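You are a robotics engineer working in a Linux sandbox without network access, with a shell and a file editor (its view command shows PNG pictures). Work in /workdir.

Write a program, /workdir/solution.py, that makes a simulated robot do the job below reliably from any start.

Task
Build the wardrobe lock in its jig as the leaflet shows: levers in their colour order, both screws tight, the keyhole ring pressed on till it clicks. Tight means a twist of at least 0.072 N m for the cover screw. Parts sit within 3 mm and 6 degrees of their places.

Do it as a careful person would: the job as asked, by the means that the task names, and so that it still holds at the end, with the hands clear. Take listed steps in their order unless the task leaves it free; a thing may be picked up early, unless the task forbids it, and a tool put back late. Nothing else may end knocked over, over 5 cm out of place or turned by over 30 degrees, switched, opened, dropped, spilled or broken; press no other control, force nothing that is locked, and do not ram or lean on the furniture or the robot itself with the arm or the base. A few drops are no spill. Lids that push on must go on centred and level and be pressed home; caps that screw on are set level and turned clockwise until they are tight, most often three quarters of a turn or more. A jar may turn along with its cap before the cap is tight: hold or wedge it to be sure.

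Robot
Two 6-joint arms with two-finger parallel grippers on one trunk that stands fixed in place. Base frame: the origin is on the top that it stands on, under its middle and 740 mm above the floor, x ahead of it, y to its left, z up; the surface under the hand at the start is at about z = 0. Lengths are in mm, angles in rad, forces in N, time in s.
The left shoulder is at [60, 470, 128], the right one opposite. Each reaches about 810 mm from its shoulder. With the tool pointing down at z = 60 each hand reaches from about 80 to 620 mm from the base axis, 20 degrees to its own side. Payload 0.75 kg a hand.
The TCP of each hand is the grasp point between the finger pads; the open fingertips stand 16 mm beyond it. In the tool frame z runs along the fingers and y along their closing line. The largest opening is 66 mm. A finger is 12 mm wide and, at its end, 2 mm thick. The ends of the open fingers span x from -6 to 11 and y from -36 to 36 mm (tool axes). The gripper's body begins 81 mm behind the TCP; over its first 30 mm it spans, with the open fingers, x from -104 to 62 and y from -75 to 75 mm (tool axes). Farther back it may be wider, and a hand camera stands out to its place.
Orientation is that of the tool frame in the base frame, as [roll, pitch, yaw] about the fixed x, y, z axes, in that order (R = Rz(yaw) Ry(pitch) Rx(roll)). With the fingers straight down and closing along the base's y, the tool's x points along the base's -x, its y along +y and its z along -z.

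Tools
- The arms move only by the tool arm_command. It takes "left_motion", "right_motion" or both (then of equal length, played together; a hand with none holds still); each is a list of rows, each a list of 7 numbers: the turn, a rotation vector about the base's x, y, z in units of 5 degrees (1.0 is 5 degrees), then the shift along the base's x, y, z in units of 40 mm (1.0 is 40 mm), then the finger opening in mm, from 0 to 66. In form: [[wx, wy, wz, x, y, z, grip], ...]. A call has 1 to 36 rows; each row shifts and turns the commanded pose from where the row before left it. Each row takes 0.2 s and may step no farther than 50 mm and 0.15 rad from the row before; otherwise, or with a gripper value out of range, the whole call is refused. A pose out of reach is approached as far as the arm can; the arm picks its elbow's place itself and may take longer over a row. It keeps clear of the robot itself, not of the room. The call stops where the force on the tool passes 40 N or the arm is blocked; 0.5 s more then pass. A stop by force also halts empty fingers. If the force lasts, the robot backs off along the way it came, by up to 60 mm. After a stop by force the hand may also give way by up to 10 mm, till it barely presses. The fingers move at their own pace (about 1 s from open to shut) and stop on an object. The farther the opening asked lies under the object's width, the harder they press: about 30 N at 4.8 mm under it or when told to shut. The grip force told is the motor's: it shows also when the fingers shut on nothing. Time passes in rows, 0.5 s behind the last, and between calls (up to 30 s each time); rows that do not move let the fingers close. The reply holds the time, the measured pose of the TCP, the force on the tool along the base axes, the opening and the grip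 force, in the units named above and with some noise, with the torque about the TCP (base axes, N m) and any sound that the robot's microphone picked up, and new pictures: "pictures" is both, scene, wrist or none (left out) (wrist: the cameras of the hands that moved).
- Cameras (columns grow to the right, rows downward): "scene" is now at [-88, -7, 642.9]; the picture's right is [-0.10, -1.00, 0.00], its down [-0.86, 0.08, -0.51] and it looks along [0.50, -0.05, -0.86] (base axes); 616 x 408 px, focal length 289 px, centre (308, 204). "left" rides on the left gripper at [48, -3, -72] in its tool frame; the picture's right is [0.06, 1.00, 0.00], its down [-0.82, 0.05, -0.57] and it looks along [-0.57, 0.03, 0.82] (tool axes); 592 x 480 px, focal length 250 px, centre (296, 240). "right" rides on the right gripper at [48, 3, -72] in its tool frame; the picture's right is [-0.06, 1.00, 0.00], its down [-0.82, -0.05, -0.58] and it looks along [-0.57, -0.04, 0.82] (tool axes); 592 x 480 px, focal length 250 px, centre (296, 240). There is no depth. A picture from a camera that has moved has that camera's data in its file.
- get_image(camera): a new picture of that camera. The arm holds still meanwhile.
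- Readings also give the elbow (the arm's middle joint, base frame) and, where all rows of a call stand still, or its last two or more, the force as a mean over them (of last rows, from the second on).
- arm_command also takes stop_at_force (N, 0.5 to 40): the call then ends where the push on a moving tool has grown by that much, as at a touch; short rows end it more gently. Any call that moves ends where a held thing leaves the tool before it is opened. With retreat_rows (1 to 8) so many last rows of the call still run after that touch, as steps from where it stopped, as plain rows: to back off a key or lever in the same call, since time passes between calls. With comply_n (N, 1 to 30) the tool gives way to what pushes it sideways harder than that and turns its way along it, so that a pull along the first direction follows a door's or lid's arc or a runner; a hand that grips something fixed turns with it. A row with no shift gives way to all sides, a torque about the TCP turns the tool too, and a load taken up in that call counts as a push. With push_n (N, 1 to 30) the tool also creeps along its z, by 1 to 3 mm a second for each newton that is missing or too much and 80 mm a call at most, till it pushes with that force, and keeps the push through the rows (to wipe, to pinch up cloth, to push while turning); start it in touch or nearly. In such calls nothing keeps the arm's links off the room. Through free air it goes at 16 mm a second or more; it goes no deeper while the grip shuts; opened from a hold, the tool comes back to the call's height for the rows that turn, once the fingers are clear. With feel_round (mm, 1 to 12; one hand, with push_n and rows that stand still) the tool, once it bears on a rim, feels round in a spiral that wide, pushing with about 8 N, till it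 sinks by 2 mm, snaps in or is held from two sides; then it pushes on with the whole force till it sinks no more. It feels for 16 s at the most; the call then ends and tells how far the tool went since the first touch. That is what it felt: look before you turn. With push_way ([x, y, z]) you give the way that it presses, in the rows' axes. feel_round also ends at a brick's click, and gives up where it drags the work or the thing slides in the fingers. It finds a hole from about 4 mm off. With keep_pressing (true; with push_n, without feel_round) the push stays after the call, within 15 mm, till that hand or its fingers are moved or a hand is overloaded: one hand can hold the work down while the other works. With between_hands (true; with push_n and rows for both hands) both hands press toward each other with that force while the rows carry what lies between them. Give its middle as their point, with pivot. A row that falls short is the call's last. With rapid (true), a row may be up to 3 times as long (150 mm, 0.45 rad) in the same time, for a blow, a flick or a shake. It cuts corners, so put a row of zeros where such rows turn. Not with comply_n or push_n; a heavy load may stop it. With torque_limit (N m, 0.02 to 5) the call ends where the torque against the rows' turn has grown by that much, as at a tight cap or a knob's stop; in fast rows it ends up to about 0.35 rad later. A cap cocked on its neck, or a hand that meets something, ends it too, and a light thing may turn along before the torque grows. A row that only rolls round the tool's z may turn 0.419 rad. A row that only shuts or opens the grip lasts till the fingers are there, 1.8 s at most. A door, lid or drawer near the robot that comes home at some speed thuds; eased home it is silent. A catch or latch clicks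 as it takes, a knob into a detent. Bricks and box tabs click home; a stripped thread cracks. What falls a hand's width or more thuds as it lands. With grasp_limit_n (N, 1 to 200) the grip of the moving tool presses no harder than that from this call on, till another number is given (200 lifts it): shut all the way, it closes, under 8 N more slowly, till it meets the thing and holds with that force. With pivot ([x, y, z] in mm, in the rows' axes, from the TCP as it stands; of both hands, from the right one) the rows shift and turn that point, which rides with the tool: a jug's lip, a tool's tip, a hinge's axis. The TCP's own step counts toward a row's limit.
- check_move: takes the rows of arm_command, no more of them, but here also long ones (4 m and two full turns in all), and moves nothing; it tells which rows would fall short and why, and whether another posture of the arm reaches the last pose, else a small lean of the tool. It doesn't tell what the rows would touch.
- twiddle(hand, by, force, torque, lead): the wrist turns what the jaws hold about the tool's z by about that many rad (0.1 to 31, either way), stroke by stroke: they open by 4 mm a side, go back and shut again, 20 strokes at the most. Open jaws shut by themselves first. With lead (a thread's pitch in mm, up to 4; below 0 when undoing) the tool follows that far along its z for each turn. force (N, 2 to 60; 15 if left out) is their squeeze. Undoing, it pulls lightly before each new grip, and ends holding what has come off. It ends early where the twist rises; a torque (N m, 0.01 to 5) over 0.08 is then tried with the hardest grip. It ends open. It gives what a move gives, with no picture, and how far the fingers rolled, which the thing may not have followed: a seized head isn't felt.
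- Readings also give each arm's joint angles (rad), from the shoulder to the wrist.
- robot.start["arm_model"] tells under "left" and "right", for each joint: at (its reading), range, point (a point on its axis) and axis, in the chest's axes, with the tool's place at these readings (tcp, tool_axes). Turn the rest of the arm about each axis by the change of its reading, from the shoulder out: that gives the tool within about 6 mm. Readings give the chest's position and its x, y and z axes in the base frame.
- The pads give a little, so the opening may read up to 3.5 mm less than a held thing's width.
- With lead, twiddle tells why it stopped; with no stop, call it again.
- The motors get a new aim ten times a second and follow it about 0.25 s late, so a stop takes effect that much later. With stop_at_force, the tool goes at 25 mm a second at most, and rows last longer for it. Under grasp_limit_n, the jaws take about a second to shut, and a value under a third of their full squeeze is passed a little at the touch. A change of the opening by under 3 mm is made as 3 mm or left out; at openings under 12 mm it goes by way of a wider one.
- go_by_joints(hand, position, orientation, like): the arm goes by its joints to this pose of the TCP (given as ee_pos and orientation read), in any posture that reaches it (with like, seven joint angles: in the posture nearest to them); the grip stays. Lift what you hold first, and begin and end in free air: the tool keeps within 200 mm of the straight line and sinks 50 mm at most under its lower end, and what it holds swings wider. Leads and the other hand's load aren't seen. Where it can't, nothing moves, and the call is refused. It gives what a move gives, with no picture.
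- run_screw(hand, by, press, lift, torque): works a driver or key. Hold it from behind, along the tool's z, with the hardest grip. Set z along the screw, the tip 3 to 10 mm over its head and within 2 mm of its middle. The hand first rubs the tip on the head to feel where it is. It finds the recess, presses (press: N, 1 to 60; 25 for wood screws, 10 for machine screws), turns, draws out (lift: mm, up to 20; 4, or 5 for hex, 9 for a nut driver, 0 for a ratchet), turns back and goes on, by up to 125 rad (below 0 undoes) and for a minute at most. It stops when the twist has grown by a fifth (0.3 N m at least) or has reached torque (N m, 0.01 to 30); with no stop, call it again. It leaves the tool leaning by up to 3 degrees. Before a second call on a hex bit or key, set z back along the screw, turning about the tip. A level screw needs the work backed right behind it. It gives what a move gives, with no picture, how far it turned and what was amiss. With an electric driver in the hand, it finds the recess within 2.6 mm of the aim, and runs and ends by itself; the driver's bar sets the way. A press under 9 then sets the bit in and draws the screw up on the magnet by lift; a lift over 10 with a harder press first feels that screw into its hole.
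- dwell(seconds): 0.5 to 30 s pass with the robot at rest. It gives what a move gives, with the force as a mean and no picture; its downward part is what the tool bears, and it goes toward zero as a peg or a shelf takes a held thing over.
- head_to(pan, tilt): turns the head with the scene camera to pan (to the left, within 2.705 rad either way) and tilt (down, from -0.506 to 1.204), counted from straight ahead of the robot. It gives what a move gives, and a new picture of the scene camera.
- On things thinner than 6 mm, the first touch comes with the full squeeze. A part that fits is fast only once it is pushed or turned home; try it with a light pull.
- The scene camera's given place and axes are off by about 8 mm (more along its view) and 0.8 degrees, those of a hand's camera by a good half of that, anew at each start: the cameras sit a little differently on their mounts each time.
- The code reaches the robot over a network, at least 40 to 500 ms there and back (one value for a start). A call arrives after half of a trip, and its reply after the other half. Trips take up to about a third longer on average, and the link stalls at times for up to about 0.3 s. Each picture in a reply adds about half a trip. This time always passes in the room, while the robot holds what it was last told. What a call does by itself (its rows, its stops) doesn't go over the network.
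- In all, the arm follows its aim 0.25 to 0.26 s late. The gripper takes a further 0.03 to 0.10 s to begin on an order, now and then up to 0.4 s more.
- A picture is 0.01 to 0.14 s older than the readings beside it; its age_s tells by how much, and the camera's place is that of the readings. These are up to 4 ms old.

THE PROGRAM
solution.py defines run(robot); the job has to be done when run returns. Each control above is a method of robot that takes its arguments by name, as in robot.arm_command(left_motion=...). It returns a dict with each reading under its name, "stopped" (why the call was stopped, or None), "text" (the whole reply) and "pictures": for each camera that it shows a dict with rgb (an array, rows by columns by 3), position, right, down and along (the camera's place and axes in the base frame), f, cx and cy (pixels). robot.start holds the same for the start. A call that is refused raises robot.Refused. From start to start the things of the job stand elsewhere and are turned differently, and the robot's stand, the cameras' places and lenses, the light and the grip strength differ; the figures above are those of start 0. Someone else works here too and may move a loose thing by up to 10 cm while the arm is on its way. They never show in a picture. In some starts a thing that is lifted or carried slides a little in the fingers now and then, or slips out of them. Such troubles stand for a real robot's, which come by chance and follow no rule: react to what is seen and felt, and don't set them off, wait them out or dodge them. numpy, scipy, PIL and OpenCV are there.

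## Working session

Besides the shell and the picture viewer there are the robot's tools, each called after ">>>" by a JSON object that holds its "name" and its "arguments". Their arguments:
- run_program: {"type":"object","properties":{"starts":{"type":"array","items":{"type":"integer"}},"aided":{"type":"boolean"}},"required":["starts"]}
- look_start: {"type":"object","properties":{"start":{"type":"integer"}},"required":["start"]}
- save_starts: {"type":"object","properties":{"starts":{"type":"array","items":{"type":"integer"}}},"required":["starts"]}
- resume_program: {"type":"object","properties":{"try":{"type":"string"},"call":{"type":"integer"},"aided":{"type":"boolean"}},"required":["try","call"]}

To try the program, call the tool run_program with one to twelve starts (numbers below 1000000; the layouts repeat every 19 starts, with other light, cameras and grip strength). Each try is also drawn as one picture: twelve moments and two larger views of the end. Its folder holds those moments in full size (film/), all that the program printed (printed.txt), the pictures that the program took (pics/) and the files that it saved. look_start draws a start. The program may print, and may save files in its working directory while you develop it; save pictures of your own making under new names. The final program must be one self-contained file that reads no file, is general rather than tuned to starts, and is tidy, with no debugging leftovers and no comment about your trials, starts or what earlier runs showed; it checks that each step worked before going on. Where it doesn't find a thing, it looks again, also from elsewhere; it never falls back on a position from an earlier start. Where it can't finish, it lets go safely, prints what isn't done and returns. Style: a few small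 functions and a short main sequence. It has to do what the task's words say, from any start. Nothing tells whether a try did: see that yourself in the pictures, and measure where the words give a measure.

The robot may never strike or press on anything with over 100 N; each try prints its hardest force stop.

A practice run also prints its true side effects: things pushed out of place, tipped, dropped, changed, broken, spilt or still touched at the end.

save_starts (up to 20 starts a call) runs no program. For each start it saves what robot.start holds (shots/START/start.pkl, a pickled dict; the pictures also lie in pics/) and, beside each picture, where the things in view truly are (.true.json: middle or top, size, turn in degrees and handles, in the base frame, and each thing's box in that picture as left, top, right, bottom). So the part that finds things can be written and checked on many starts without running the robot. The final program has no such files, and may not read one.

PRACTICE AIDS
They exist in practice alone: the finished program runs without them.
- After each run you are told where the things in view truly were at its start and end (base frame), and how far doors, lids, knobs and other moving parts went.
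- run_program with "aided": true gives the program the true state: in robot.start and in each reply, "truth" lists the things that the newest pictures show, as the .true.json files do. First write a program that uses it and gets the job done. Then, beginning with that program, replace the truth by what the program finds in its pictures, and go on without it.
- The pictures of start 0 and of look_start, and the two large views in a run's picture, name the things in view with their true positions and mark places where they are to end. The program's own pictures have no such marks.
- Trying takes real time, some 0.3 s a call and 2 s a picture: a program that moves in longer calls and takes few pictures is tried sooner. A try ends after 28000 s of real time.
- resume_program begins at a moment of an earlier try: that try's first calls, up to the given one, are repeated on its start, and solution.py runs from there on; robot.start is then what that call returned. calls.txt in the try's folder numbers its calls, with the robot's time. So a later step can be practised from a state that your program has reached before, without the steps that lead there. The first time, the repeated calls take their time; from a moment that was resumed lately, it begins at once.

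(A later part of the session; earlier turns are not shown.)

```bash
cd /workdir && cat src/80_driver.py src/85_fasten.py src/90_main.py
```

```text
# ---------------------------------------------------------------- the screwdriver

def pitch_of(held):
    """The angle between the held driver and the tool's axis."""
    return np.degrees(np.arctan2(held[0, 2], -held[2, 2]))


def swing(bench, arm, corner, start, end):
    """Set the driver's tip in the corner and move the hand on an arc about it, so that the driver
    swivels between the loosened pads. start and end are its lean from upright and the grasp's pitch."""
    poses = [corner @ turn("y", -lean) @ grasp_pose(DRIVER, 0, pitch) for lean, pitch in np.linspace(start, end, 9)]
    behind = pose(-10 * corner[:3, 0]) @ poses[0]
    bench.go(arm, raised(behind, 30))
    arm.settle(behind, tolerance=2)
    arm.send(sum((arm.rows(arm.joints(T), 4) for T in poses), []), grasp_limit_n=12)
    note('  swung', tw(inv(poses[-1]) @ arm.tool), arm.width)  #D
    arm.send(arm.rest(5), grasp_limit_n=200)


def sight_driver(arm):
    """Correct the driver's pose in the fingers."""
    about, T = arm.tool @ pose(apply(arm.held, DRIVER.grip)), arm.tool @ arm.held
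    if not holding(arm, DRIVER):
        raise Slipped(arm, T)
    slid = [about @ shift(x, 0, z) @ turn("y", a) @ turn("x", b) @ inv(about) @ T
            for x in (-6, -3, 0, 3) for z in (-4, 0, 4) for a in range(-8, 9, 2) for b in (-2, 0, 2)]
    fit = locate([arm.look()], SCREWDRIVER, slid, 1.5, spread(1.5, 1.5, 3, 3), keep=6)
    arm.held = inv(arm.tool) @ fit.T
    note(' driver', fit.score, fit.count, arm.held[:3, 3], apply(arm.held, DRIVER.grip))  #D


def stand_driver(bench, arm):
    """Stand the held driver up along the tool's axis, against the case's wall."""
    pitch = pitch_of(arm.held)
    swing(bench, arm, bench.jig @ DRIVER.seat, (max(10, pitch - 38), pitch), (0, -1.2))
    arm.send(arm.rows(arm.joints(pose(12 * bench.jig[:3, 0]) @ raised(arm.tool, 4)), 2))
    arm.held = shift(-3, 0, -2) @ inv(grasp_pose(DRIVER, 0, 0))
    arm.lift(45)
    sight_driver(arm)


def return_driver(bench, arm):
    """Lay the driver down where it was at first. Returns its pose."""
    home, first = bench.origins[DRIVER]
    roll = np.degrees(np.arcsin((home @ inv(first))[2, 1]))
    corner = shift(*home[:2, 3], 3) @ turn("z", np.degrees(np.arctan2(-home[1, 2], -home[0, 2]))) @ turn("x", roll)
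    swing(bench, arm, corner, (max(20, pitch_of(arm.held) - 20), pitch_of(arm.held)), (85, pitch_of(first)))
    let_go(arm, DRIVER.width + APPROACH)
    return home


# ---------------------------------------------------------------- turning and pressing

TRAVEL = 5.0  # of a screw, from where its thread takes until it is down
WOUND = -2.75  # the last joint's angle, counted clockwise, at which a stroke begins
FIRM = 0.18  # N m at the wrist: what the screws need, the wrist's own friction and a margin


def over(arm, tip, point, roll):
    """The tool's pose with the tip on the point, the wrist as straight above it as the arm allows, and the last joint at roll."""
    wrist = shift(z=-arm.chain.hand)
    reach = apply(inv(wrist), tip)
    across = np.cross(unit((point - arm.chain.shoulder) * (1, 1, 0)), (0, 0, 1))
    for lean in range(9):
        T = pose(point) @ turn(across, lean) @ DOWN @ shift(z=-norm(reach)) @ inv(wrist)
        if within_reach(arm.joints(raised(T, 12))):
            break
    T = arm.tool_at(np.r_[arm.joints(T)[:5], roll * arm.chain.sense])
    return T @ wrist @ from_twist(np.r_[0, 0, 0, np.cross(unit(reach), (0, 0, 1))]) @ inv(wrist)


def hover(bench, tip, place, opening, roll):
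    """Bring the handier arm's open fingers over a place in the lock. Returns the arm and its tool's pose there."""
    point = apply(bench.jig, place)
    arm = min(bench.arms, key=lambda arm: bench.strain(arm, over(arm, tip, point, roll)) + norm(arm.chain.shoulder - point) / 100)
    arm.opening = opening
    bench.go(arm, raised(over(arm, tip, point, roll), 30))
    return arm, over(arm, tip, apply(sight_lock(bench, arm.look())[1], place), roll)


def square(bench, cover):
    """Line the cover up with the case by closing the fingers across both, at the end that its pins leave loose.

    False if it is not in place then.
    """
    grasp = [shift(-33, 0, RIM) @ turn("z", yaw) @ turn("y", pitch) @ DOWN @ pose((0, 0, 3) - TIP)
             for pitch in (0, -10, 10, -20, 20) for yaw in (0, 180)]
    arm, grasp = min(((arm, T) for arm in bench.arms for T in grasp), key=lambda way: bench.strain(way[0], bench.jig @ way[1]) + 9 * way[1][2, 0] ** 2)
    arm.opening = OPEN
    bench.go(arm, raised(bench.jig @ grasp, 30))
    T = bench.solids(sight_lock(bench, arm.look())[0])[1][1] @ grasp
    arm.settle(raised(T, 14))
    left = arm.lower(T, 3)
    arm.rest_on_friction()
    arm.grip(0)
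    note(' square', left, arm.width, tw(inv(T) @ arm.tool))  #D
    let_go(arm, OPEN)
    return seated(bench, arm, cover)


def run_down(bench, screw):
    """Turn the screw down with the fingers until it bears on the cover. False if it is not in its hole then."""
    pinch = np.array([0.5, 0, 16])
    arm, T = hover(bench, pinch, (*screw.seat[:2, 3], RIM + 3), 18, WOUND)
    for _ in range(2):
        arm.settle(raised(T, 14), [pinch], tolerance=0.8)
        arm.lower(T, 2)
        arm.rest_on_friction()
        for _ in range(4):
            arm.spin(0, -2 * WOUND)
            note('  spun', arm.width, apply(arm.tool, pinch) - apply(T, pinch), np.degrees(arm.read[5]), arm.twist)  #D
            arm.spin(18, 2 * WOUND)
        arm.lift(20)
    return seated(bench, arm, screw, shift(z=-TRAVEL) @ screw.seat)


def aim_driver(bench, arm, screw):
    """Bring the driver's tip just over the screw. Returns the tool's pose on the screw."""
    place = apply(screw.seat, (0, 0, 12 - TRAVEL))
    head = apply(bench.jig, place)
    for height, tolerance in ((12, 2), (7, 0.6)):
        arm.settle(raised(over(arm, arm.held[:3, 3], head, WOUND), height), [arm.held[:3, 3]], tolerance, rise=14)
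        sight_driver(arm)
        head = apply(sight_lock(bench, arm.view(), [(SCREWDRIVER, arm.tool @ arm.held)])[1], place)
        note(' tip', (arm.tool @ arm.held)[:3, 3] - head)  #D
    return over(arm, arm.held[:3, 3], head, WOUND)


def stroke(arm, tip, T):
    """Bear on the screw with the driver's tip and turn step by step. True once the screw is tight."""
    arm.lower(T)
    arm.send(arm.rows(arm.aim + arm.load(7, tip), 3))
    start = apply(arm.tool, tip)
    for _ in range(27):
        arm.send(arm.rolling(0.2, tip))
        note('  rolled', apply(arm.tool, tip) - apply(T, tip), arm.twist)  #D
        if norm((apply(arm.tool, tip) - start)[:2]) > 4:
            return False
        if arm.twist > 0.7 * FIRM and np.mean([arm.send(arm.rest()) * arm.twist for _ in range(5)]) > FIRM:
            return True
    return False


def drive(bench, arm, loose):
    """Tighten the loose screws with the held driver, striking each off the list once it is tight."""
    for _ in range(16):
        if not loose:
            return
        if abs(pitch_of(arm.held)) > 14:
            stand_driver(bench, arm)
            continue
        T = aim_driver(bench, arm, loose[0])
        loose[:] = loose[1:] + loose[:1] * (not stroke(arm, arm.held[:3, 3], T))
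        arm.send(arm.rows(np.r_[arm.aim[:5], arm.read[5] - 0.02 * arm.chain.sense]))
        arm.lift(22)
        arm.look(); note(' stroke', len(loose), screws())  #D


def tighten(bench, screws):
    """Tighten the screws with the driver, put the driver back and see that it lies there."""
    loose, last = list(screws), None
    for _ in range(5):
        try:
            arm = fetch(bench, DRIVER, last)
            drive(bench, arm, loose)
            home = return_driver(bench, arm)
            last = find(bench, DRIVER, home)
            if norm(apply(last - home, (0, 0, 100))) < 35 and last[:3, 2] @ home[:3, 2] > 0.93:
                break
        except Slipped as slip:
            arm, last = slip.args
            let_go(arm, OPEN)
    else:
        raise Unfinished("the screwdriver could not be kept in hand")
    if loose:
        raise Unfinished(f"the {loose[0].name} is not tight")


def press_home(bench, ring):
    """Press on the ring's top with the fingertips until it clicks. False if it is not in place then."""
    for force in (20, 30, 30, 30):
        arm, T = hover(bench, TIP, apply(ring.seat, (0, 0, 8)), 13.5, 0)
        arm.settle(raised(T, 14), tolerance=0.7)
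        arm.lower(raised(T, 1))
        arm.send(arm.rest(20), push_n=force, push_way=[0, 0, -1])
        note('  pressed', force, tw(inv(T) @ arm.tool), arm.reply[arm.hand + '_contact_force'], arm.width)  #D
        arm.aim = arm.read
        arm.lift(45)
        if not seated(bench, arm, ring):
            return False
        if any(arm.clicked for arm in bench.arms):
            return True
    raise Unfinished("the keyhole ring did not click")


# ---------------------------------------------------------------- the job

def secure(bench, part, work):
    """Do the work that fixes a seated part, and seat the part anew if that unseats it."""
    for _ in range(3):
        if work(bench, part):
            checkpoint(bench, part.name + ' secured')  #D
            return
        install(bench, part, bench.jig @ part.seat)
    raise Unfinished(f"the {part.name} does not stay in place")


def build(bench, parts):
    *works, cover, first, second, ring = parts
    bench.clear()
    calibrate(bench)
    survey(bench)
    checkpoint(bench, 'survey')  #D
    for part in (*works, cover):
        install(bench, part)
    survey(bench)
    for screw in (first, second):
        secure(bench, cover, square)
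        install(bench, screw)
    for screw in (first, second):
        secure(bench, screw, run_down)
    tighten(bench, (first, second))
    checkpoint(bench, 'tight')  #D
    for arm in bench.arms:
        arm.clicked = False
    install(bench, ring)
    secure(bench, ring, press_home)


def run(robot):
    bench, parts = Bench(robot), list_parts()
    LOG['bench'] = bench  #D
    try:
        build(bench, parts)
        print("Done: the lock is built, both screws are tight and the keyhole ring has clicked.")
    except (Unfinished, robot.Refused) as problem:
        missing = [part.name for part in parts if part not in bench.built]
        print(f"Not done: {problem}. Parts that are not in the lock: {', '.join(missing) or 'none'}.")
        for arm in bench.arms:
            if arm.held is not None:
                arm.held = None
                arm.lower(shift(z=TIP[2] + 3))
                let_go(arm, arm.width + APPROACH)
    bench.clear()
```

```bash
cd /workdir && cat src/70_handle.py
```

```text
# ---------------------------------------------------------------- taking and seating a part

def holding(arm, part):
    return -np.clip(0.2 * part.width, 1.3, 4) < arm.width - part.width < np.clip(0.18 * part.width, 1.3, 3.5)


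def take(bench, arm, part, T, grasp):
    """Pick the part up. False if that failed and the hand is empty and clear, None if the part is not there."""
    arm.opening = min(OPEN, part.width + APPROACH)
    bench.go(arm, backed(T @ grasp, 26))
    view = arm.look()
    fit = locate([view], part.shape, [T], 12, spread(4, 1, 1, 3), bench.solids())
    note(' hover', fit.score, fit.count, (fit.T - T)[:3, 3])  #D
    if fit.score < part.plain - 0.05:
        return None
    tool = fit.T @ grasp
    if arm.settle(backed(tool, 18), tolerance=0.9) and (left := arm.lower(tool, 2)) < part.depth + 0.5 + 4 * abs(tool[2, 0]):
        arm.rest_on_friction()
        arm.grip(0)
        note(' grip', left, arm.width, (inv(tool) @ arm.tool)[:3, 3])  #D
        if holding(arm, part):
            held = inv(arm.tool) @ fit.T
            arm.held = shift(y=-apply(held, part.grip)[1]) @ held
            bench.origins.setdefault(part, (fit.T, arm.held))
            if not (arm.lift(40) and holding(arm, part)):
                raise Slipped(arm, fit.T)
            return True
        arm.grip(part.width + APPROACH)
    else: note(' blocked', (inv(tool) @ arm.tool)[:3, 3])  #D
    arm.lift(40)
    return False


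def bare_spots(bench):
    """Places in the middle of the table, those that look the most like bare wood first."""
    clutter = np.ones(TABLE.shape[:2], "f4")
    for view in bench.views:
        pixels = view.project(TABLE)
        seen = open_table(bench) & (view.sample(view.free, pixels) > 0) & (norm(TABLE - view.eye, axis=2) < 450)
        clutter[seen] = np.minimum(clutter, norm(view.sample(view.contrast, pixels), axis=2))[seen]
    for _, _, (low, _, high, _) in TRAYS.slabs:
        at = apply(inv(bench.jig), TABLE)[..., :2]
        clutter[((at > low) & (at < high)).all(2)] = 1
    clutter = cv2.dilate(cv2.blur(clutter, (3, 3)), np.ones((31, 31))) + (norm(TABLE - (260, 0, 0), axis=2) / 900) ** 2
    return TABLE[::20, ::20].reshape(-1, 3)[clutter[::20, ::20].ravel().argsort()]


def let_go(arm, opening):
    arm.held = None
    arm.rest_on_friction()
    arm.grip(opening)
    arm.lift(45)


def layings(part, held):
    """The ways to lay the held part on the table, each with a cost.

    A part may be let go aslant, to fall over the rest of the way. The last resort is to leave it as it hangs.
    """
    ways = [(part.rests[0], 0)] * (part.shape is not SCREW) + [(DOWN @ held, 80)]
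    for tilt, cost in [(tilt_of(part.rests[0]) or 90, 0), (102, 35), (125, 42)] * part.round:
        ways.append((min((turn("y", tilt) @ turn("z", spin) for spin in range(0, 360, 10)), key=lambda R: (R @ inv(held))[2, 2]), cost))
    for axis, tilt in [("x", 45), ("x", 52), ("y", 55), ("y", 65), ("y", 73), ("y", 80), ("y", 86), ("y", 180)] * (part.thickness > 0 and not part.round):
        ways += [(turn(axis, sign * tilt), 0.3 * (tilt % 180)) for sign in (1, -1)]
    return [(pose(-apply(R, part.middle) * (1, 1, 0)) @ resting(part, R), cost) for R, cost in ways]


def set_down(bench, arm, part):
    """Lay the held part where it can be taken in a better way. Returns its new pose."""
    def cost(choice):
        place, extra = choice
        strain = bench.strain(arm, place @ inv(arm.held), 55)
        strain += depth_in(bench.obstacles(), apply(place, part.shape.points))
        return strain + (extra or min((plan[0] for plan in (plans(bench, part, place, relay=25) if strain < 5 else ())), default=30))
    choices = [(pose(spot) @ turn("z", yaw) @ lying, extra) for spot in bare_spots(bench)[:4]
               for lying, extra in layings(part, arm.held) for yaw in range(0, 360, 45)]
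    place, extra = min(choices, key=cost)
    note(' relay', cost((place, extra)), place[:3, 3], tilt_of(place))  #D
    bench.go(arm, backed(place @ inv(arm.held), 25))
    arm.lower(place @ inv(arm.held), 4)
    let_go(arm, arm.width + APPROACH + 20 * (extra > 0))
    return place


def drag(bench, part, T):
    """Draw a part that cannot be gripped where it lies into the open, under the shut fingers. Returns its new pose."""
    def cost(step):
        rubs = [depth_in(bench.obstacles(), apply(T, part.shape.points) + k * step) for k in (0.2, 0.4, 0.7, 1)]
        return sum(rubs) + min((way[0] for way in plans(bench, part, pose(step) @ T)), default=30) + norm(step) / 30
    step = min((apply(turn("z", yaw), (far, 0, 0)) for far in (20, 45) for yaw in range(0, 360, 30)), key=cost)
    tools = [pose(apply(T, part.middle)) @ turn("z", yaw) @ turn("y", pitch) @ DOWN @ pose(-TIP) for yaw in range(0, 360, 30) for pitch in (0, 20)]
    arm, tool = min(((arm, tool) for arm in bench.arms for tool in tools), key=lambda way: bench.strain(*way)
                    + bench.strain(way[0], pose(step) @ way[1]) + depth_in(bench.obstacles(), apply(way[1], finger_points(0))))
    arm.opening = 0
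    if np.isfinite(bench.strain(arm, tool)) and bench.go(arm, raised(tool, 25)) and arm.settle(raised(tool, 20), tolerance=1):
        left = arm.lower(raised(tool, -5), 12)
        arm.send(arm.rows(arm.joints(pose(step) @ arm.tool_at(arm.aim)), 10))
        note(' dragged', left, step, (arm.tool - tool)[:3, 3])  #D
    arm.lift(45)
    return pose(step) @ T


def fetch(bench, part, last=None):
    """Pick the part up in a way that suits its use. Returns the arm."""
    failed, mistaken, relay = [], [], RELAY
    for attempt in range(12):
        last = find(bench, part, last, mistaken)
        if not (ways := plans(bench, part, last, failed, relay)):
            mistaken.append(last)
            continue
        cost, arm, kind, grasp = ways[0]
        note(' plan', arm.hand, cost, np.degrees(np.arctan2(grasp[2, 0], -grasp[2, 2])), apply(grasp, TIP), kind.width)  #D
        if not (taken := take(bench, arm, kind, last, grasp)):
            mistaken += [last] * (taken is None and attempt > 0)
            failed.append(last @ grasp)
            if taken is not None and len(failed) % 3 == 0:
                last = drag(bench, part, last)
        elif placing(bench, arm, kind, inv(arm.held))[0] < relay + 2:
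            return arm
        else:
            last, relay = set_down(bench, arm, part), relay + RELAY
    raise Unfinished(f"the {part.name} could not be picked up")


def sight_lock(bench, view, hand=()):
    """The poses of the jig and of the lock's frame in the view, the latter by the case and the cover if they are there."""
    fits = [locate([view], JIG, [bench.jig], span, spread(2, 1, 0.5, 1), bench.solids()[1:] + list(hand), keep=1) for span in (0, 5)]
    jig = lock = max(fits, key=lambda fit: fit.merit - 0.015 * norm((fit.T - bench.jig)[:3, 3])).T
    for part, T in bench.built.items():
        if part.shape in (CASE, COVER):
            others = [solid for solid in bench.solids(jig) if solid[0] is not part.shape] + list(hand)
            T = fit_edges([view], part.shape, jig @ T, spread(0.4, 0.2, 0.15, 0.3), others, (2, 1.5, 1, 1, 0.7, 0.7)).T
            lock = T @ inv(part.seat)
    return jig, lock


def sight_held(arm, view, part):
    """Correct the part's pose in the fingers, where it may have slid or swivelled."""
    if not holding(arm, part):
        raise Slipped(arm, arm.tool @ arm.held)
    T, about = arm.tool @ arm.held, arm.tool @ pose(apply(arm.held, part.grip))
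    swivel = 0.1 if part.shape is SCREW else 1  # a screw is seen end on, which tells nothing of its lean and depth
    sigma = [1.5, 0.7, 0.8, *rad([1.5, 1.5, 3]) * swivel]

    def merit(fit):
        slide = to_twist(inv(about) @ fit.T @ inv(T) @ about) / [3, 0.7, 3, *rad([2, 15 * swivel, 4])]
        return fit.merit - 0.04 * norm(slide)
    fits = [fit_edges([view], part.shape, T, sigma, reaches=(reach, 2, 1.5, 1, 1, 0.7, 0.7), about=about) for reach in (2, 4)]
    if max(fits, key=merit).score < part.plain + 0.12:
        slid = [about @ shift(x, 0, z * swivel) @ turn("y", a * swivel) @ inv(about) @ T
                for x in (-3, 0, 3) for z in (-3, 0, 3) for a in range(-24, 25, 6)]
        fits += [fit_edges([view], part.shape, guess, sigma, reaches=(2, 1.5, 1, 1, 0.7, 0.7), about=about)
                 for guess in search_edges(view, part.shape, slid, lattice(1.2, 0.6), keep=5)]
    fit = max(fits, key=merit)
    note(' held', fit.score, fit.count, tw(inv(about) @ fit.T @ inv(T) @ about), true(part))  #D
    arm.held = inv(arm.tool) @ fit.T


def line_up(bench, arm, part, seat):
    """Bring the held part just over its seat. Returns the tool's pose at the seat, or None if that failed."""
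    for attempt in range(5):
        view = arm.look()
        sight_held(arm, view, part)
        goal = sight_lock(bench, view, [(part.shape, arm.tool @ arm.held)])[1] @ seat @ inv(arm.held)
        keys = apply(arm.held, part.keys)
        miss = apply(arm.tool, keys) - apply(goal, keys)
        note(' miss', miss.ravel())  #D
        if attempt and norm(miss[:, :2], axis=1).max() < part.play * (1.3 + 0.4 * attempt):
            return goal
        if not np.isfinite(bench.strain(arm, goal)):
            return None
        arm.settle(raised(goal, part.entry + 9), keys, tolerance=part.play)
    return None


def slide_on(bench, arm, part, seat):
    """Lower the held part onto its pins, as far as the fingers have room. True once it is on."""
    for aside in (0, -0.7, 0.7, -1.3, 1.3):
        if (goal := line_up(bench, arm, part, shift(y=aside) @ seat)) is None:
            break
        short = clash(goal, part, bench.solids(), RELEASE)
        left = arm.lower(raised(goal, short), part.entry - short, search=True)
        note(' lower', short, left, (apply(arm.tool @ arm.held, part.keys) - apply(goal @ arm.held, part.keys))[:, :2].ravel())  #D
        if left < (8 if part.shape is BOLT else min(3, 0.3 * part.entry)):
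            return True
        arm.lift(20)
    return False


def draw_across(arm, floor, way):
    """Set the held screw's tip lightly on the cover and draw it that way. True if it sinks to about the height floor.

    It falls in two steps: through the cover, which it may drag along, then into the case.
    """
    tip, level = arm.held[:3, 3], arm.touch(floor - 1)
    note('  touch', level - floor)  #D
    if level > floor + 1.2 and not arm.scrape(5.5 * way, tip):
        return False
    for distance in (-2.5, 3.5, -1.5):
        if arm.touch(level - 4) < level - 3.3:
            return True
        note('  part way', arm.tool[2, 3] - floor)  #D
        arm.scrape(distance * way, tip)
    return arm.touch(level - 4) < max(level - 3.3, floor + 1.2)


def feel_in(bench, arm, screw, seat):
    """Seek the screw's hole on tracks along the closing line, the way in which it cannot swivel. True once it is in."""
    if (goal := line_up(bench, arm, screw, seat)) is None:
        return False
    way = unit(goal[:3, 1] * (1, 1, 0))
    for track in (0, 1.3, -1.3, 2.6, -2.6, 0.6, -0.6, 3.8, -3.8):
        start = pose(track * np.cross(way, (0, 0, 1)) - 2.8 * way) @ goal
        arm.settle(raised(start, screw.entry + 7), [arm.held[:3, 3]], tolerance=0.5, rise=20)
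        if draw_across(arm, goal[2, 3], way):
            note(' in', track, (arm.tool @ arm.held - goal @ arm.held)[:3, 3] @ np.array([np.cross(way, (0, 0, 1)), way, (0, 0, 1)]).T)  #D
            return True
        arm.lift(12)
    return False


def put(bench, arm, part):
    """Carry the held part to its seat and set it in. False if it would not go in."""
    tool = placing(bench, arm, part, inv(arm.held))[1]
    seat = part.seat @ turn("z", yaw_of(inv(bench.jig) @ tool @ arm.held) * part.round)
    bench.go(arm, raised(tool, part.entry + 14))
    return (feel_in if part.shape is SCREW else slide_on)(bench, arm, part, seat)


def shows_through(view, shape, T, solids):
    """How plainly the view shows the solids' edges that the shape would hide at T."""
    found = [np.zeros(20)]
    for other, place in solids:
        points, tangents = visible_edges(view, other, place, solids)
        hidden = shape.hides(apply(inv(T) @ place, points), apply(inv(T), view.eye))
        if hidden.any():
            offset, strength, _ = edge_terms(view, points[hidden], tangents[hidden], place, 1)
            found.append(strength * np.exp(-0.5 * offset ** 2))
    return np.concatenate(found).mean()


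def sight_seat(bench, view, part, seat):
    """The part's pose in the jig's frame if the view shows it on the seat, else None."""
    jig, lock = sight_lock(bench, view)
    seat, solids = lock @ seat, bench.solids(jig)
    fit = locate([view], part.shape, [seat], 1, spread(0.7, 2, 2, 3), solids, np.arange(0, part.entry + 2, 1.5))
    keys = [part.middle] if part.round else part.keys
    off = norm(np.cross(apply(fit.T - seat, keys), unit(apply(seat, keys) - view.eye)), axis=1).max()
    askew = max(tilt_of(inv(seat) @ fit.T), abs(yaw_of(inv(seat) @ fit.T)) * (not part.round))
    sure = judge([view], part, fit).belief if "lever" in part.name else fit.score + 0.1 * part.round
    hollow = part.shape is COVER and shows_through(view, COVER, fit.T, solids) > 0.45
    note('seated', sure, 'off', off, 'askew', askew, hollow, true(part))  #D
    return inv(jig) @ fit.T if sure > 0.55 and off < part.leeway and askew < 5.5 and not hollow else None


def sight_screw(bench, views, screw, seat):
    """The seat if two or more views together show the screw's head there, else None."""
    views = [copy(view) for view in views]
    for view in views:
        view.camera = bench.jig @ inv(sight_lock(bench, view)[1]) @ view.camera
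    fit = locate(views, SCREW, [bench.jig @ screw.seat], 4, spread(1, 2, 2, 3), bench.solids(), np.arange(-6, 6, 1.5), keep=5)
    off = apply(inv(bench.jig) @ fit.T - seat, screw.grip)
    note('seated', len(views), fit.score, off, true(screw))  #D
    return seat if len(views) > 1 and fit.score > 0.48 and norm(off) < screw.leeway else None


def seated(bench, arm, part, seat=None):
    """Look at the lock from aslant, in doubt from more sides. If the part is in place, note it as built."""
    seat, middle, views = part.seat if seat is None else seat, apply(bench.jig, (0, 0, 15)), []
    choices = [(cost, T, unit(apply(T, arm.mount[:3, 3]) - middle)) for cost, T in bench.viewpoints(arm, middle, 165)]
    costs = np.array([cost + 12 * abs(ray[2] - 0.88) + 0.2 * norm(arm.joints(T) - arm.aim) + 2 * abs(T[:3, 1] @ bench.jig[:3, 1])
                      for cost, T, ray in choices])
    bench.built.pop(part, None)
    for _ in range(2 + (part.shape is SCREW)):
        _, T, way = choices[costs.argmin()]
        views.insert(0, bench.view_from(arm, T))
        place = sight_screw(bench, views, part, seat) if part.shape is SCREW else sight_seat(bench, views[0], part, seat)
        if place is not None:
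            bench.built[part], bench.lock_views = place if part.shape in (CASE, COVER) else seat, views[:1]
            return True
        costs += [4 * ray @ way for _, _, ray in choices]
    return False


def install(bench, part, last=None):
    """Put the part in its place and see that it sits there."""
    for _ in range(6):
        try:
            arm = fetch(bench, part, last)
            if not put(bench, arm, part):
                last = set_down(bench, arm, part)
                for cover in [other for other in bench.built if other.shape is COVER and part.shape is SCREW]:
                    secure(bench, cover, square)
                continue
            last = arm.tool @ arm.held
        except Slipped as slip:
            arm, last = slip.args
        let_go(arm, part.width + RELEASE)
        if norm((last - bench.jig @ part.seat)[:2, 3]) < 15 and seated(bench, arm, part):
            checkpoint(bench, part.name)  #D
            return
    raise Unfinished(f"the {part.name} could not be seated")
```

```bash
cd /workdir && cat src/27_catalog.py src/50_bench.py src/65_plan.py src/40_kin.py
```

```text
@dataclass(eq=False)
class Part:
    """What the program knows of a part. Points are in the part's own frame."""
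    name: str
    shape: Shape
    seat: np.ndarray  # its pose in the lock
    entry: float  # how far above its seat it first meets the lock
    keys: list  # the points that have to be lined up
    grip: tuple  # the point between the pads
    depth: float  # how far the fingertips reach past that point
    width: float
    paint: tuple  # its tint against that of wood
    patch: list  # points that show the paint
    size: tuple  # the length and breadth of the painted patch
    levels: tuple  # heights at which it may rest
    rests: tuple = (np.eye(4),)  # the ways it may lie
    leans: tuple = ()  # further tilts that it may have
    holds: tuple = ()  # other places to grip it, from grip, that serve to move it out of a corner
    thickness: float = 0  # its width when it is gripped by its faces
    round: bool = False
    play: float = 0.5  # how well it has to be lined up
    leeway: float = 1.6  # how far from its seat it may seem to sit
    plain: float = 0.58  # the least belief in a fit that shows the part plainly
    fallen: bool = False

    @property
    def middle(self):
        return np.mean(self.patch, 0)


STEEL, BRASS = (-0.35, -0.07, 0.25), (0.33, 0.35, 0.3)
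LEVERS = [("red", 16, (0.35, -0.75, -0.17)), ("white", 13, (-0.34, -0.08, 0.55)), ("blue", 18, (-0.87, -0.19, -0.05)),
          ("purple", 14, (-0.54, -0.76, -0.05)), ("green", 17, (-0.39, 0.58, -0.15)), ("black", 15, (-0.34, -0.13, -0.4))]
PROPPED = [turn("x", a) @ turn("y", b) for a in (-7, 0, 7) for b in (-7, 0, 7)]


def dots(xs, ys, z):
    return [(x, y, z) for x in xs for y in ys]


def list_parts():
    """The parts in the leaflet's order."""
    rolled = [turn("x", a) for a in (-45, -33, -20, 0, 20, 33, 45)]
    parts = [
        Part("case", CASE, np.eye(4), 9.7, dots((-25, 25), [0], 0), (0, 0, 15), 6, 58,
             STEEL, dots(range(-30, 31, 15), (-9, 0, 14), FLOOR), (104, 58), (0, 10), leans=PROPPED,
             holds=dots((-25, 25), [0], 0), thickness=RIM, play=0.8),
        Part("bolt", BOLT, shift(-11, 10, FLOOR), 26, [(-41, 0, 0), (15, 0, 0)], (-50, 0, 11), 4, 19.6,
             STEEL, dots((-15, 10, 22, 32), (-2, 6), 3) + dots((-48, -36), (-5, 5), 17), (110, 20), (0, 12, 22),
             leans=PROPPED, holds=[(16, 0, 0), (36, 0, -8), (75, 0, -8)], thickness=17),
        Part("key barrel", BARREL, shift(*KEY, FLOOR), 14.5, [(0, 0, 0)], (0, 0, 22), 4.5, 12,
             BRASS, loop(arc(0, 0, 4.2), 28), (12, 12), (0, 10), thickness=28, round=True, plain=0.52),
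        Part("guide sleeve", SLEEVE, shift(*GUIDE, FLOOR), 14.5, [(0, 0, 0)], (0, 0, 13.5), 3.5, 10.7,
             (-0.26, -0.07, -0.5), loop(arc(0, 0, 4), 17), (11, 11), (0, 10), thickness=17, round=True)]
    for i, (colour, belly, paint) in enumerate(LEVERS):
        z = FLOOR + 3 + LEAF * i
        parts.append(Part(colour + " lever", lever_shape(belly), shift(*PIVOT, z), 29 - z, [(0, 0, 0)], (-5, 0, 1.2), 3, 19,
                          paint, dots([-51], (-6, 0, 6), 2) + dots((-44, -36, -28), (-8, 8.3), 2), (34, 24), (0, 12, 22),
                          leans=rolled, holds=[(-44, 0, 0)], thickness=LEAF))
    parts.append(Part("cover", COVER, shift(z=RIM), 10, [(*KEY, 0), (*PIVOT, 0)], (0, 0, 1), 2.5, 58,
                      STEEL, dots((-40, -20, 0, 20, 42), (-5, 3, 20), 2), (104, 58), (0, 12, 22),
                      leans=PROPPED, holds=dots((-25, 25, -44, 44), [0], 0), thickness=2))
    for side, boss in zip(("first", "second"), BOSSES):
        parts.append(Part(side + " screw", SCREW, shift(*boss, RIM - 2.7), 4.7, [(0, 0, 0)], (0, 0, 11.5), 2.5, 8.6,
                          (-0.27, -0.03, 0.1), [(0, 0, z) for z in (3, 5, 7, 10, 11, 12)], (14, 7), (0, 10),
                          rests=[shift(z=1.9) @ turn("y", 75)], thickness=14, round=True, leeway=2.6, plain=0.45))
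    parts.append(Part("keyhole ring", RING, shift(*KEY, RIM + 2), 8, [(0, 0, 0)], (0, 0, 4.5), 3, 22,
                      BRASS, loop(arc(0, 0, 8), 8), (22, 22), (0, 10), thickness=8, round=True, leeway=2.3, plain=0.52))
    return parts


def resting(part, R):
    """The pose of the part turned by R with its lowest point on the table."""
    return shift(z=-apply(R, part.shape.points)[:, 2].min()) @ R


def tumbled(part, on_jig):
    """The part as it may lie after a fall."""
    if part is DRIVER:
        turns = [turn("y", a) for a in (-95, -87, -80)]
    elif part.round:
        turns = [turn("y", a) for a in {RING: (0, 30, 90, 180), SCREW: (0, 40, 64, 77, 180), SLEEVE: (0, 30, 60, 90),
                                        BARREL: (0, 30, 60, 90, 120)}[part.shape]]
    else:
        turns = [turn("x", a) for a in (0, -22, 22, 180)] + [turn("y", a) for a in (-15, 15)]
        turns += [turn("x", a) for a in (-90, -55, 55, 90) if part.width < 30]
    return replace(part, rests=[resting(part, R) for R in turns], levels=(2, 13, 24, 35) if on_jig else (0, 13), leans=PROPPED, fallen=True)


def kinds(part, T):
    """The part with its usual grip and, if it lies on its side, with a grip from face to face at its upper edge."""
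    if not part.thickness or abs(T[2, 1]) < 0.74:
        return [part]
    return [part, replace(part, width=part.thickness, round=False, holds=dots((-3, 3), [0], 0) if part.round else part.holds[:1],
                          grip=(part.grip[0], np.sign(T[2, 1]) * (part.width / 2 - 4), part.thickness / 2))]


DRIVER = Part("screwdriver", SCREWDRIVER, shift(53, 12, 13) @ turn("z", 180), 0, [(0, 0, 0)], (0, 0, 165), 8, 31.3,
              (-0.39, -0.04, -0.2), dots([13], (-6, 0, 6), 135) + dots([14], (-6, 0, 6), 176), (62, 32), (0,),
              rests=[shift(z=6) @ turn("y", -87)], plain=0.5)


# ---------------------------------------------------------------- the bench and the ways over it

TRAVEL_HEIGHT = 90
JIG_TOP = 12
APPROACH, RELEASE = 9, 4  # how much wider than a part the fingers open to take it and to let it go
RELAY = 8  # the cost of setting a part down on its way
# Balls round the hand in the tool's frame: x, y, z, radius.
BODY = np.array([(-86, 0, -99, 24), (-86, 0, -125, 24), (-50, 0, -110, 28), (46, 0, -80, 20), (0, 0, -112, 32),
                 (0, 58, -99, 22), (0, -58, -99, 22), (0, 0, -150, 40), (0, 0, -200, 45),
                 (0, 35, -50, 26), (0, -35, -50, 26), (3, 30, 5, 10), (3, -30, 5, 10)])


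class Bench:
    """What is known of the workplace."""

    def __init__(self, robot):
        self.robot, self.arms = robot, [Arm(robot, hand) for hand in ("right", "left")]
        self.jig, self.dice = np.eye(4), np.random.default_rng(0)
        self.views, self.lock_views = [], []  # the latest of the table, and of the lock as it should be
        self.built = {}  # the parts in the lock, with their poses in the jig's frame
        self.origins = {}  # where each thing lay, and how it was held, when it was first taken
        self.leaflets = np.array([(1e4, 0.0)])  # points along the feet of the leaflets, which lean back

    def solids(self, jig=None):
        """The shapes and poses of the jig and of the parts in it."""
        jig = self.jig if jig is None else jig
        return [(JIG, jig)] + [(part.shape, jig @ T) for part, T in self.built.items()]

    def obstacles(self):
        return self.solids() + [(TRAYS, self.jig)]

    def before_leaflets(self, spots):
        nearest = np.abs(self.leaflets[:, 1] - spots[..., 1:2].astype("f4")).argmin(-1)
        return spots[..., 0] < self.leaflets[nearest, 0] + 5

    def room(self, arm, q):
        """How far the arm stays from the leaflets, the mast, its own stand and the things on the table."""
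        places, _, tool = arm.chain.frames(q + arm.offsets)
        balls = np.vstack([apply(tool, BODY[:, :3]), np.linspace(places[3], places[2], 4)])
        (x, y, z), radius = balls.T, np.r_[BODY[:, 3], [40] * 4]
        ahead = (self.leaflets[:, :1] + 0.35 * z - x).clip(0) * 0.94
        leaflet = np.sqrt(ahead ** 2 + (self.leaflets[:, 1:] - y) ** 2 + (z - 270).clip(0) ** 2).min(0)
        mast = np.hypot(x, y) - np.where(z < 75, 45, 25)
        stand = np.maximum(np.hypot(x - places[0, 0], y - places[0, 1]) - 100, z - 170)
        lock = norm((np.abs(apply(inv(self.jig), balls)) - (60, 29, 28)).clip(0), axis=1)
        table = np.where(np.r_[BODY[:, 2] < -60, [True] * 4], np.minimum(lock, z - np.where(x < self.jig[0, 3] - 70, 11, 22)), 1e3)
        return (np.min([leaflet, mast, stand, table], 0) - radius).min()

    def aloft(self, arm, q):
        """Joint angles over q with the fingertips at the height of travel."""
        tool = arm.tool_at(q)
        tool = raised(tool, max(0, TRAVEL_HEIGHT - apply(tool, TIP)[2]))
        inward = unit((arm.chain.shoulder - tool[:3, 3]) * (1, 1, 0))
        for step in (0, 10, -10, 20, -20, 35, -35, 50, -50):
            if within_reach(above := arm.joints(pose(step * inward) @ tool)):
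                return above
        return np.clip(arm.joints(tool), LOW, HIGH)

    def way(self, arm, q):
        """Joint waypoints to q at the height of travel, round the leaflets and the mast."""
        start, end = self.aloft(arm, arm.aim), self.aloft(arm, q)
        inner = arm.joints(shift(270, -200 * arm.chain.sense, 170) @ DOWN)
        middle = self.aloft(arm, (start + end) / 2)
        corners = [np.r_[inner[:5], roll] for roll in (start[5], end[5])]
        enough = min(25, self.room(arm, start) - 3, self.room(arm, end) - 3)
        for via in ([middle], corners[:1], corners[1:], corners):
            way = [start, *via, end]
            if all(self.room(arm, between) > enough for a, b in zip(way, way[1:]) for between in np.linspace(a, b, 9)):
                break
        return way

    def clear(self, but=None):
        """Send the arms home, all but one."""
        for arm in self.arms:
            if arm is not but and np.abs(arm.aim - arm.home).max() > 0.15:
                arm.send(sum((arm.rows(q) for q in self.way(arm, arm.home)), []))

    def go(self, arm, T):
        """Travel to T and come down on it. False if the move was cut short."""
        self.clear(but=arm)
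        top = arm.joints(backed(T, 32))
        near = norm(arm.tool[:2, 3] - T[:2, 3]) < 12 and np.abs(top - arm.aim)[3:].max() < 0.25
        rows = sum((arm.rows(q) for q in ([] if near else self.way(arm, top))), [])
        if not arm.send(rows + arm.descent(T, 32) + arm.rest()):
            return False
        arm.aim = arm.read
        return True

    def view_from(self, arm, T):
        arm.opening = OPEN
        self.go(arm, T)
        return arm.look()

    def view_again(self, before):
        """A view from where an earlier one was taken, which marks what has changed."""
        before.arm.opening = OPEN
        self.go(before.arm, before.tool)
        before.arm.settle(before.tool, tolerance=2)
        view = before.arm.look()
        view.compare(before)
        note(' again', before.index, view.fresh.sum())  #D
        return view

    def strain(self, arm, T, rise=32):
        """A cost for working at T: infinite if the arm cannot, high if it is cramped there."""
        low, high = arm.joints(T), arm.joints(backed(T, rise))
        if not (within_reach(low) and within_reach(high)):
            return np.inf
        room = self.room(arm, low)
        stretch = max(0, 0.95 - high[2]) ** 2 * 8 + max(0, -0.1 - high[1]) * 6 + 0.03 * low[5] ** 2
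        return np.inf if room < 0 else stretch + 6 * np.exp(-room / 10)

    def viewpoints(self, arm, target, distance):
        """Tool poses that show the target clear of the fingers, each with a cost."""
        ray = arm.mount[:3, :3] @ unit(np.array([0, -0.42, 1]))
        for yaw in range(-180, 180, 15):
            for pitch in (-25, -11, 5, 20, 35):
                T = turn("z", yaw) @ turn("y", -pitch) @ DOWN
                T[:3, 3] = target - T[:3, :3] @ (arm.mount[:3, 3] + ray * distance)
                if apply(T, TIP)[2] > 54 and np.isfinite(cost := self.strain(arm, T)):
                    yield cost + 4 * (1 + T[2, :3] @ ray), T


# ---------------------------------------------------------------- choosing a grasp

def grasp_pose(part, yaw, pitch):
    """The tool's pose in the part's frame, turned about the part's axis and pitched about the closing line."""
    at = pose(part.grip) @ turn("x", -90 * np.sign(part.grip[1]))
    return at @ turn("z", yaw) @ turn("y", pitch) @ DOWN @ pose((0, 0, part.depth) - TIP)


def grasps(part, T):
    """The ways to grip the part as it lies, each with a cost."""
    if part is DRIVER:
        return [(grasp_pose(part, roll, pitch), (roll / 18) ** 2 + ((pitch - 79) / 18) ** 2)
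                for roll in (0, -12, 12, -24, 24) for pitch in range(71, 120, 8)]
    if tilt_of(T) > (150 if part.round else 120) and not part.grip[1]:  # to be turned over: aslant, from beyond its end
        ways = [pose(aside) @ grasp_pose(part, yaw, pitch) for aside in [(0, 0, 0), *part.holds]
                for yaw in range(0, 360, 15 if part.round else 180) for pitch in range(132, 229, 6)]
        return [(T, 20 * (T[2, 2] - 0.67 if part.round or T[0, 2] * (apply(T, TIP) - part.shape.points.mean(0))[0] < -5 else 0.4)) for T in ways]
    if not part.round:
        return [(pose(aside) @ grasp_pose(part, yaw, pitch), (pitch / 25) ** 2 + 1.5 * (yaw > 0) * (part.width == 19))
                for aside in [(0, 0, 0), *part.holds] for yaw in (0, 180) for pitch in (0, -8, 8, -16, 16, -24, 24, -32, 32)]
    if tilt_of(T) < 30:
        return [(grasp_pose(part, yaw, pitch), (pitch / 25) ** 2) for yaw in range(0, 360, 15) for pitch in (0, -10, 10, -20, 20, -30, 30)]
    up = np.degrees(np.arctan2(T[2, 1], T[2, 0]))
    return [(grasp_pose(part, up + roll + 180 * (side < 0), side * pitch), (roll / 20) ** 2 + min(4, ((pitch - 42) / 15) ** 2) + 0.8 * (side < 0))
            for roll in (0, -12, 12, -24, 24) for side in (1, -1) for pitch in range(30, 91, 5)]


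def depth_in(solids, points):
    """How far the deepest of the points lies under the top of the table or of the solids."""
    return max(0, -points[:, 2].min(), *(shape.depth(apply(inv(T), points)) for shape, T in solids))


def clash(tool, part, solids, play):
    """How much higher the tool has to stay for the fingers, opened by play, to clear the solids."""
    return depth_in(solids, apply(tool, np.vstack([finger_points(part.width + more) for more in (1.5, play)])))


def seats(bench, part):
    return [bench.jig @ part.seat @ turn("z", yaw) for yaw in (range(0, 360, 15) if part.round else [0])]


def placing(bench, arm, part, grasp):
    """The cheapest way to seat the part that is held so: cost and the tool's pose."""
    if part is DRIVER:
        return 0 if arm is bench.arms[0] else np.inf, None
    best = np.inf, None
    for seat in seats(bench, part) if norm(apply(grasp, TIP) - part.grip) < part.depth + 7 and not part.grip[1] else ():
        tool = seat @ grasp
        cost = bench.strain(arm, tool, 32 + part.entry)
        if cost < best[0]:
            cost += 0.3 * clash(tool, part, bench.solids(), RELEASE)
            best = min(best, (cost, tool), key=lambda pair: pair[0])
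    return best


def plans(bench, part, T, failed=(), relay=RELAY):
    """The ways to take the part from T to its seat, cheapest first: cost, arm, kind of grip and grasp."""
    found, known = [], {}
    for arm, kind in product(bench.arms, kinds(part, T)):
        for grasp, cost in grasps(kind, T):
            if not np.isfinite(cost := cost + bench.strain(arm, T @ grasp, 55)):
                continue
            key = arm, kind, round(grasp[2, 0], 2) if kind.round else grasp.tobytes()
            if key not in known:
                known[key] = min(relay, placing(bench, arm, kind, grasp)[0])
            cost += known[key] + sum(2 * np.exp(-norm(to_twist(inv(other) @ T @ grasp) / spread(30, 30, 15, 15)) ** 2) for other in failed)
            for aside in (0, -2.7, 2.7):  # off centre, if a finger needs the room
                short = clash(T @ grasp @ shift(y=aside), kind, bench.obstacles(), APPROACH)
                found.append((cost + 0.5 * abs(aside) + 0.4 * short + (short / 4) ** 2, arm, kind, grasp @ shift(y=aside)))
                if short < 3:
                    break
    return sorted(found, key=lambda plan: plan[0])


def handiest(bench, part, T):
    """The arm that is best placed to take the part."""
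    ways = plans(bench, part, T)
    return ways[0][1] if ways else min(bench.arms, key=lambda arm: norm(arm.chain.shoulder - T[:3, 3]))


# ---------------------------------------------------------------- kinematics

TIP = np.array([3.3, 0.0, 16.0])
DOWN = turn("y", 180)


def spin_z(a):
    c, s = np.cos(a), np.sin(a)
    return np.array([[c, -s, 0], [s, c, 0], [0, 0, 1]])


def spin_y(a):
    c, s = np.cos(a), np.sin(a)
    return np.array([[c, 0, s], [0, 1, 0], [-s, 0, c]])


class Chain:
    """An arm's six joints: waist, shoulder, elbow and a spherical wrist."""

    def __init__(self, start, hand):
        model = start["arm_model"][hand]
        points = np.array(model["point"]) + start["chest position"]
        self.shoulder, elbow, wrist = points[1], points[3], points[5]
        self.sense = np.sign(model["axis"][0][2])
        self.upper, self.fore = norm(elbow - self.shoulder), norm(wrist - elbow)
        self.hand = norm(np.array(model["tcp"]) + start["chest position"] - wrist)
        upper = elbow - self.shoulder
        out = np.cross(model["axis"][1], (0, 0, 1))
        self.crank = np.arctan2(upper @ out, upper[2]) - model["at"][1]

    def frames(self, q):
        """The joints' places and axes, and the tool's pose."""
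        s = self.sense
        waist = spin_z(s * q[0])
        elbow = self.shoulder + waist @ spin_y(q[1] + self.crank)[:, 2] * self.upper
        fore = waist @ spin_y(q[1] + q[2])
        wrist = elbow + fore[:, 2] * self.fore
        rolled = fore @ spin_z(s * q[3])
        R = rolled @ spin_y(q[4]) @ spin_z(s * q[5])
        places = np.array([self.shoulder, self.shoulder, elbow, wrist, wrist, wrist])
        axes = np.array([(0, 0, s), waist[:, 1], waist[:, 1], s * fore[:, 2], rolled[:, 1], s * R[:, 2]])
        return places, axes, pose(wrist + R[:, 2] * self.hand, R)

    def tool(self, q):
        return self.frames(q)[2]

    def joints(self, T, roll=0.0):
        """The elbow-up joint angles for a tool pose, with the last one nearest to roll."""
        d = T[:3, 3] - T[:3, 2] * self.hand - self.shoulder
        bearing, reach, a, b = np.arctan2(d[1], d[0]), norm(d), self.upper, self.fore
        bend = np.arccos(np.clip((reach ** 2 - a ** 2 - b ** 2) / (2 * a * b), -1, 1))
        lean = np.arctan2(norm(d[:2]), d[2]) - np.arctan2(b * np.sin(bend), a + b * np.cos(bend))
        W = (spin_z(bearing) @ spin_y(lean + bend)).T @ T[:3, :3]
        s = self.sense
        last = s * np.arctan2(W[2, 1], -W[2, 0])
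        return np.array([s * bearing, lean - self.crank, bend + self.crank, s * np.arctan2(W[1, 2], W[0, 2]),
                         np.arccos(np.clip(W[2, 2], -1, 1)), roll + (last - roll + np.pi) % (2 * np.pi) - np.pi])
```

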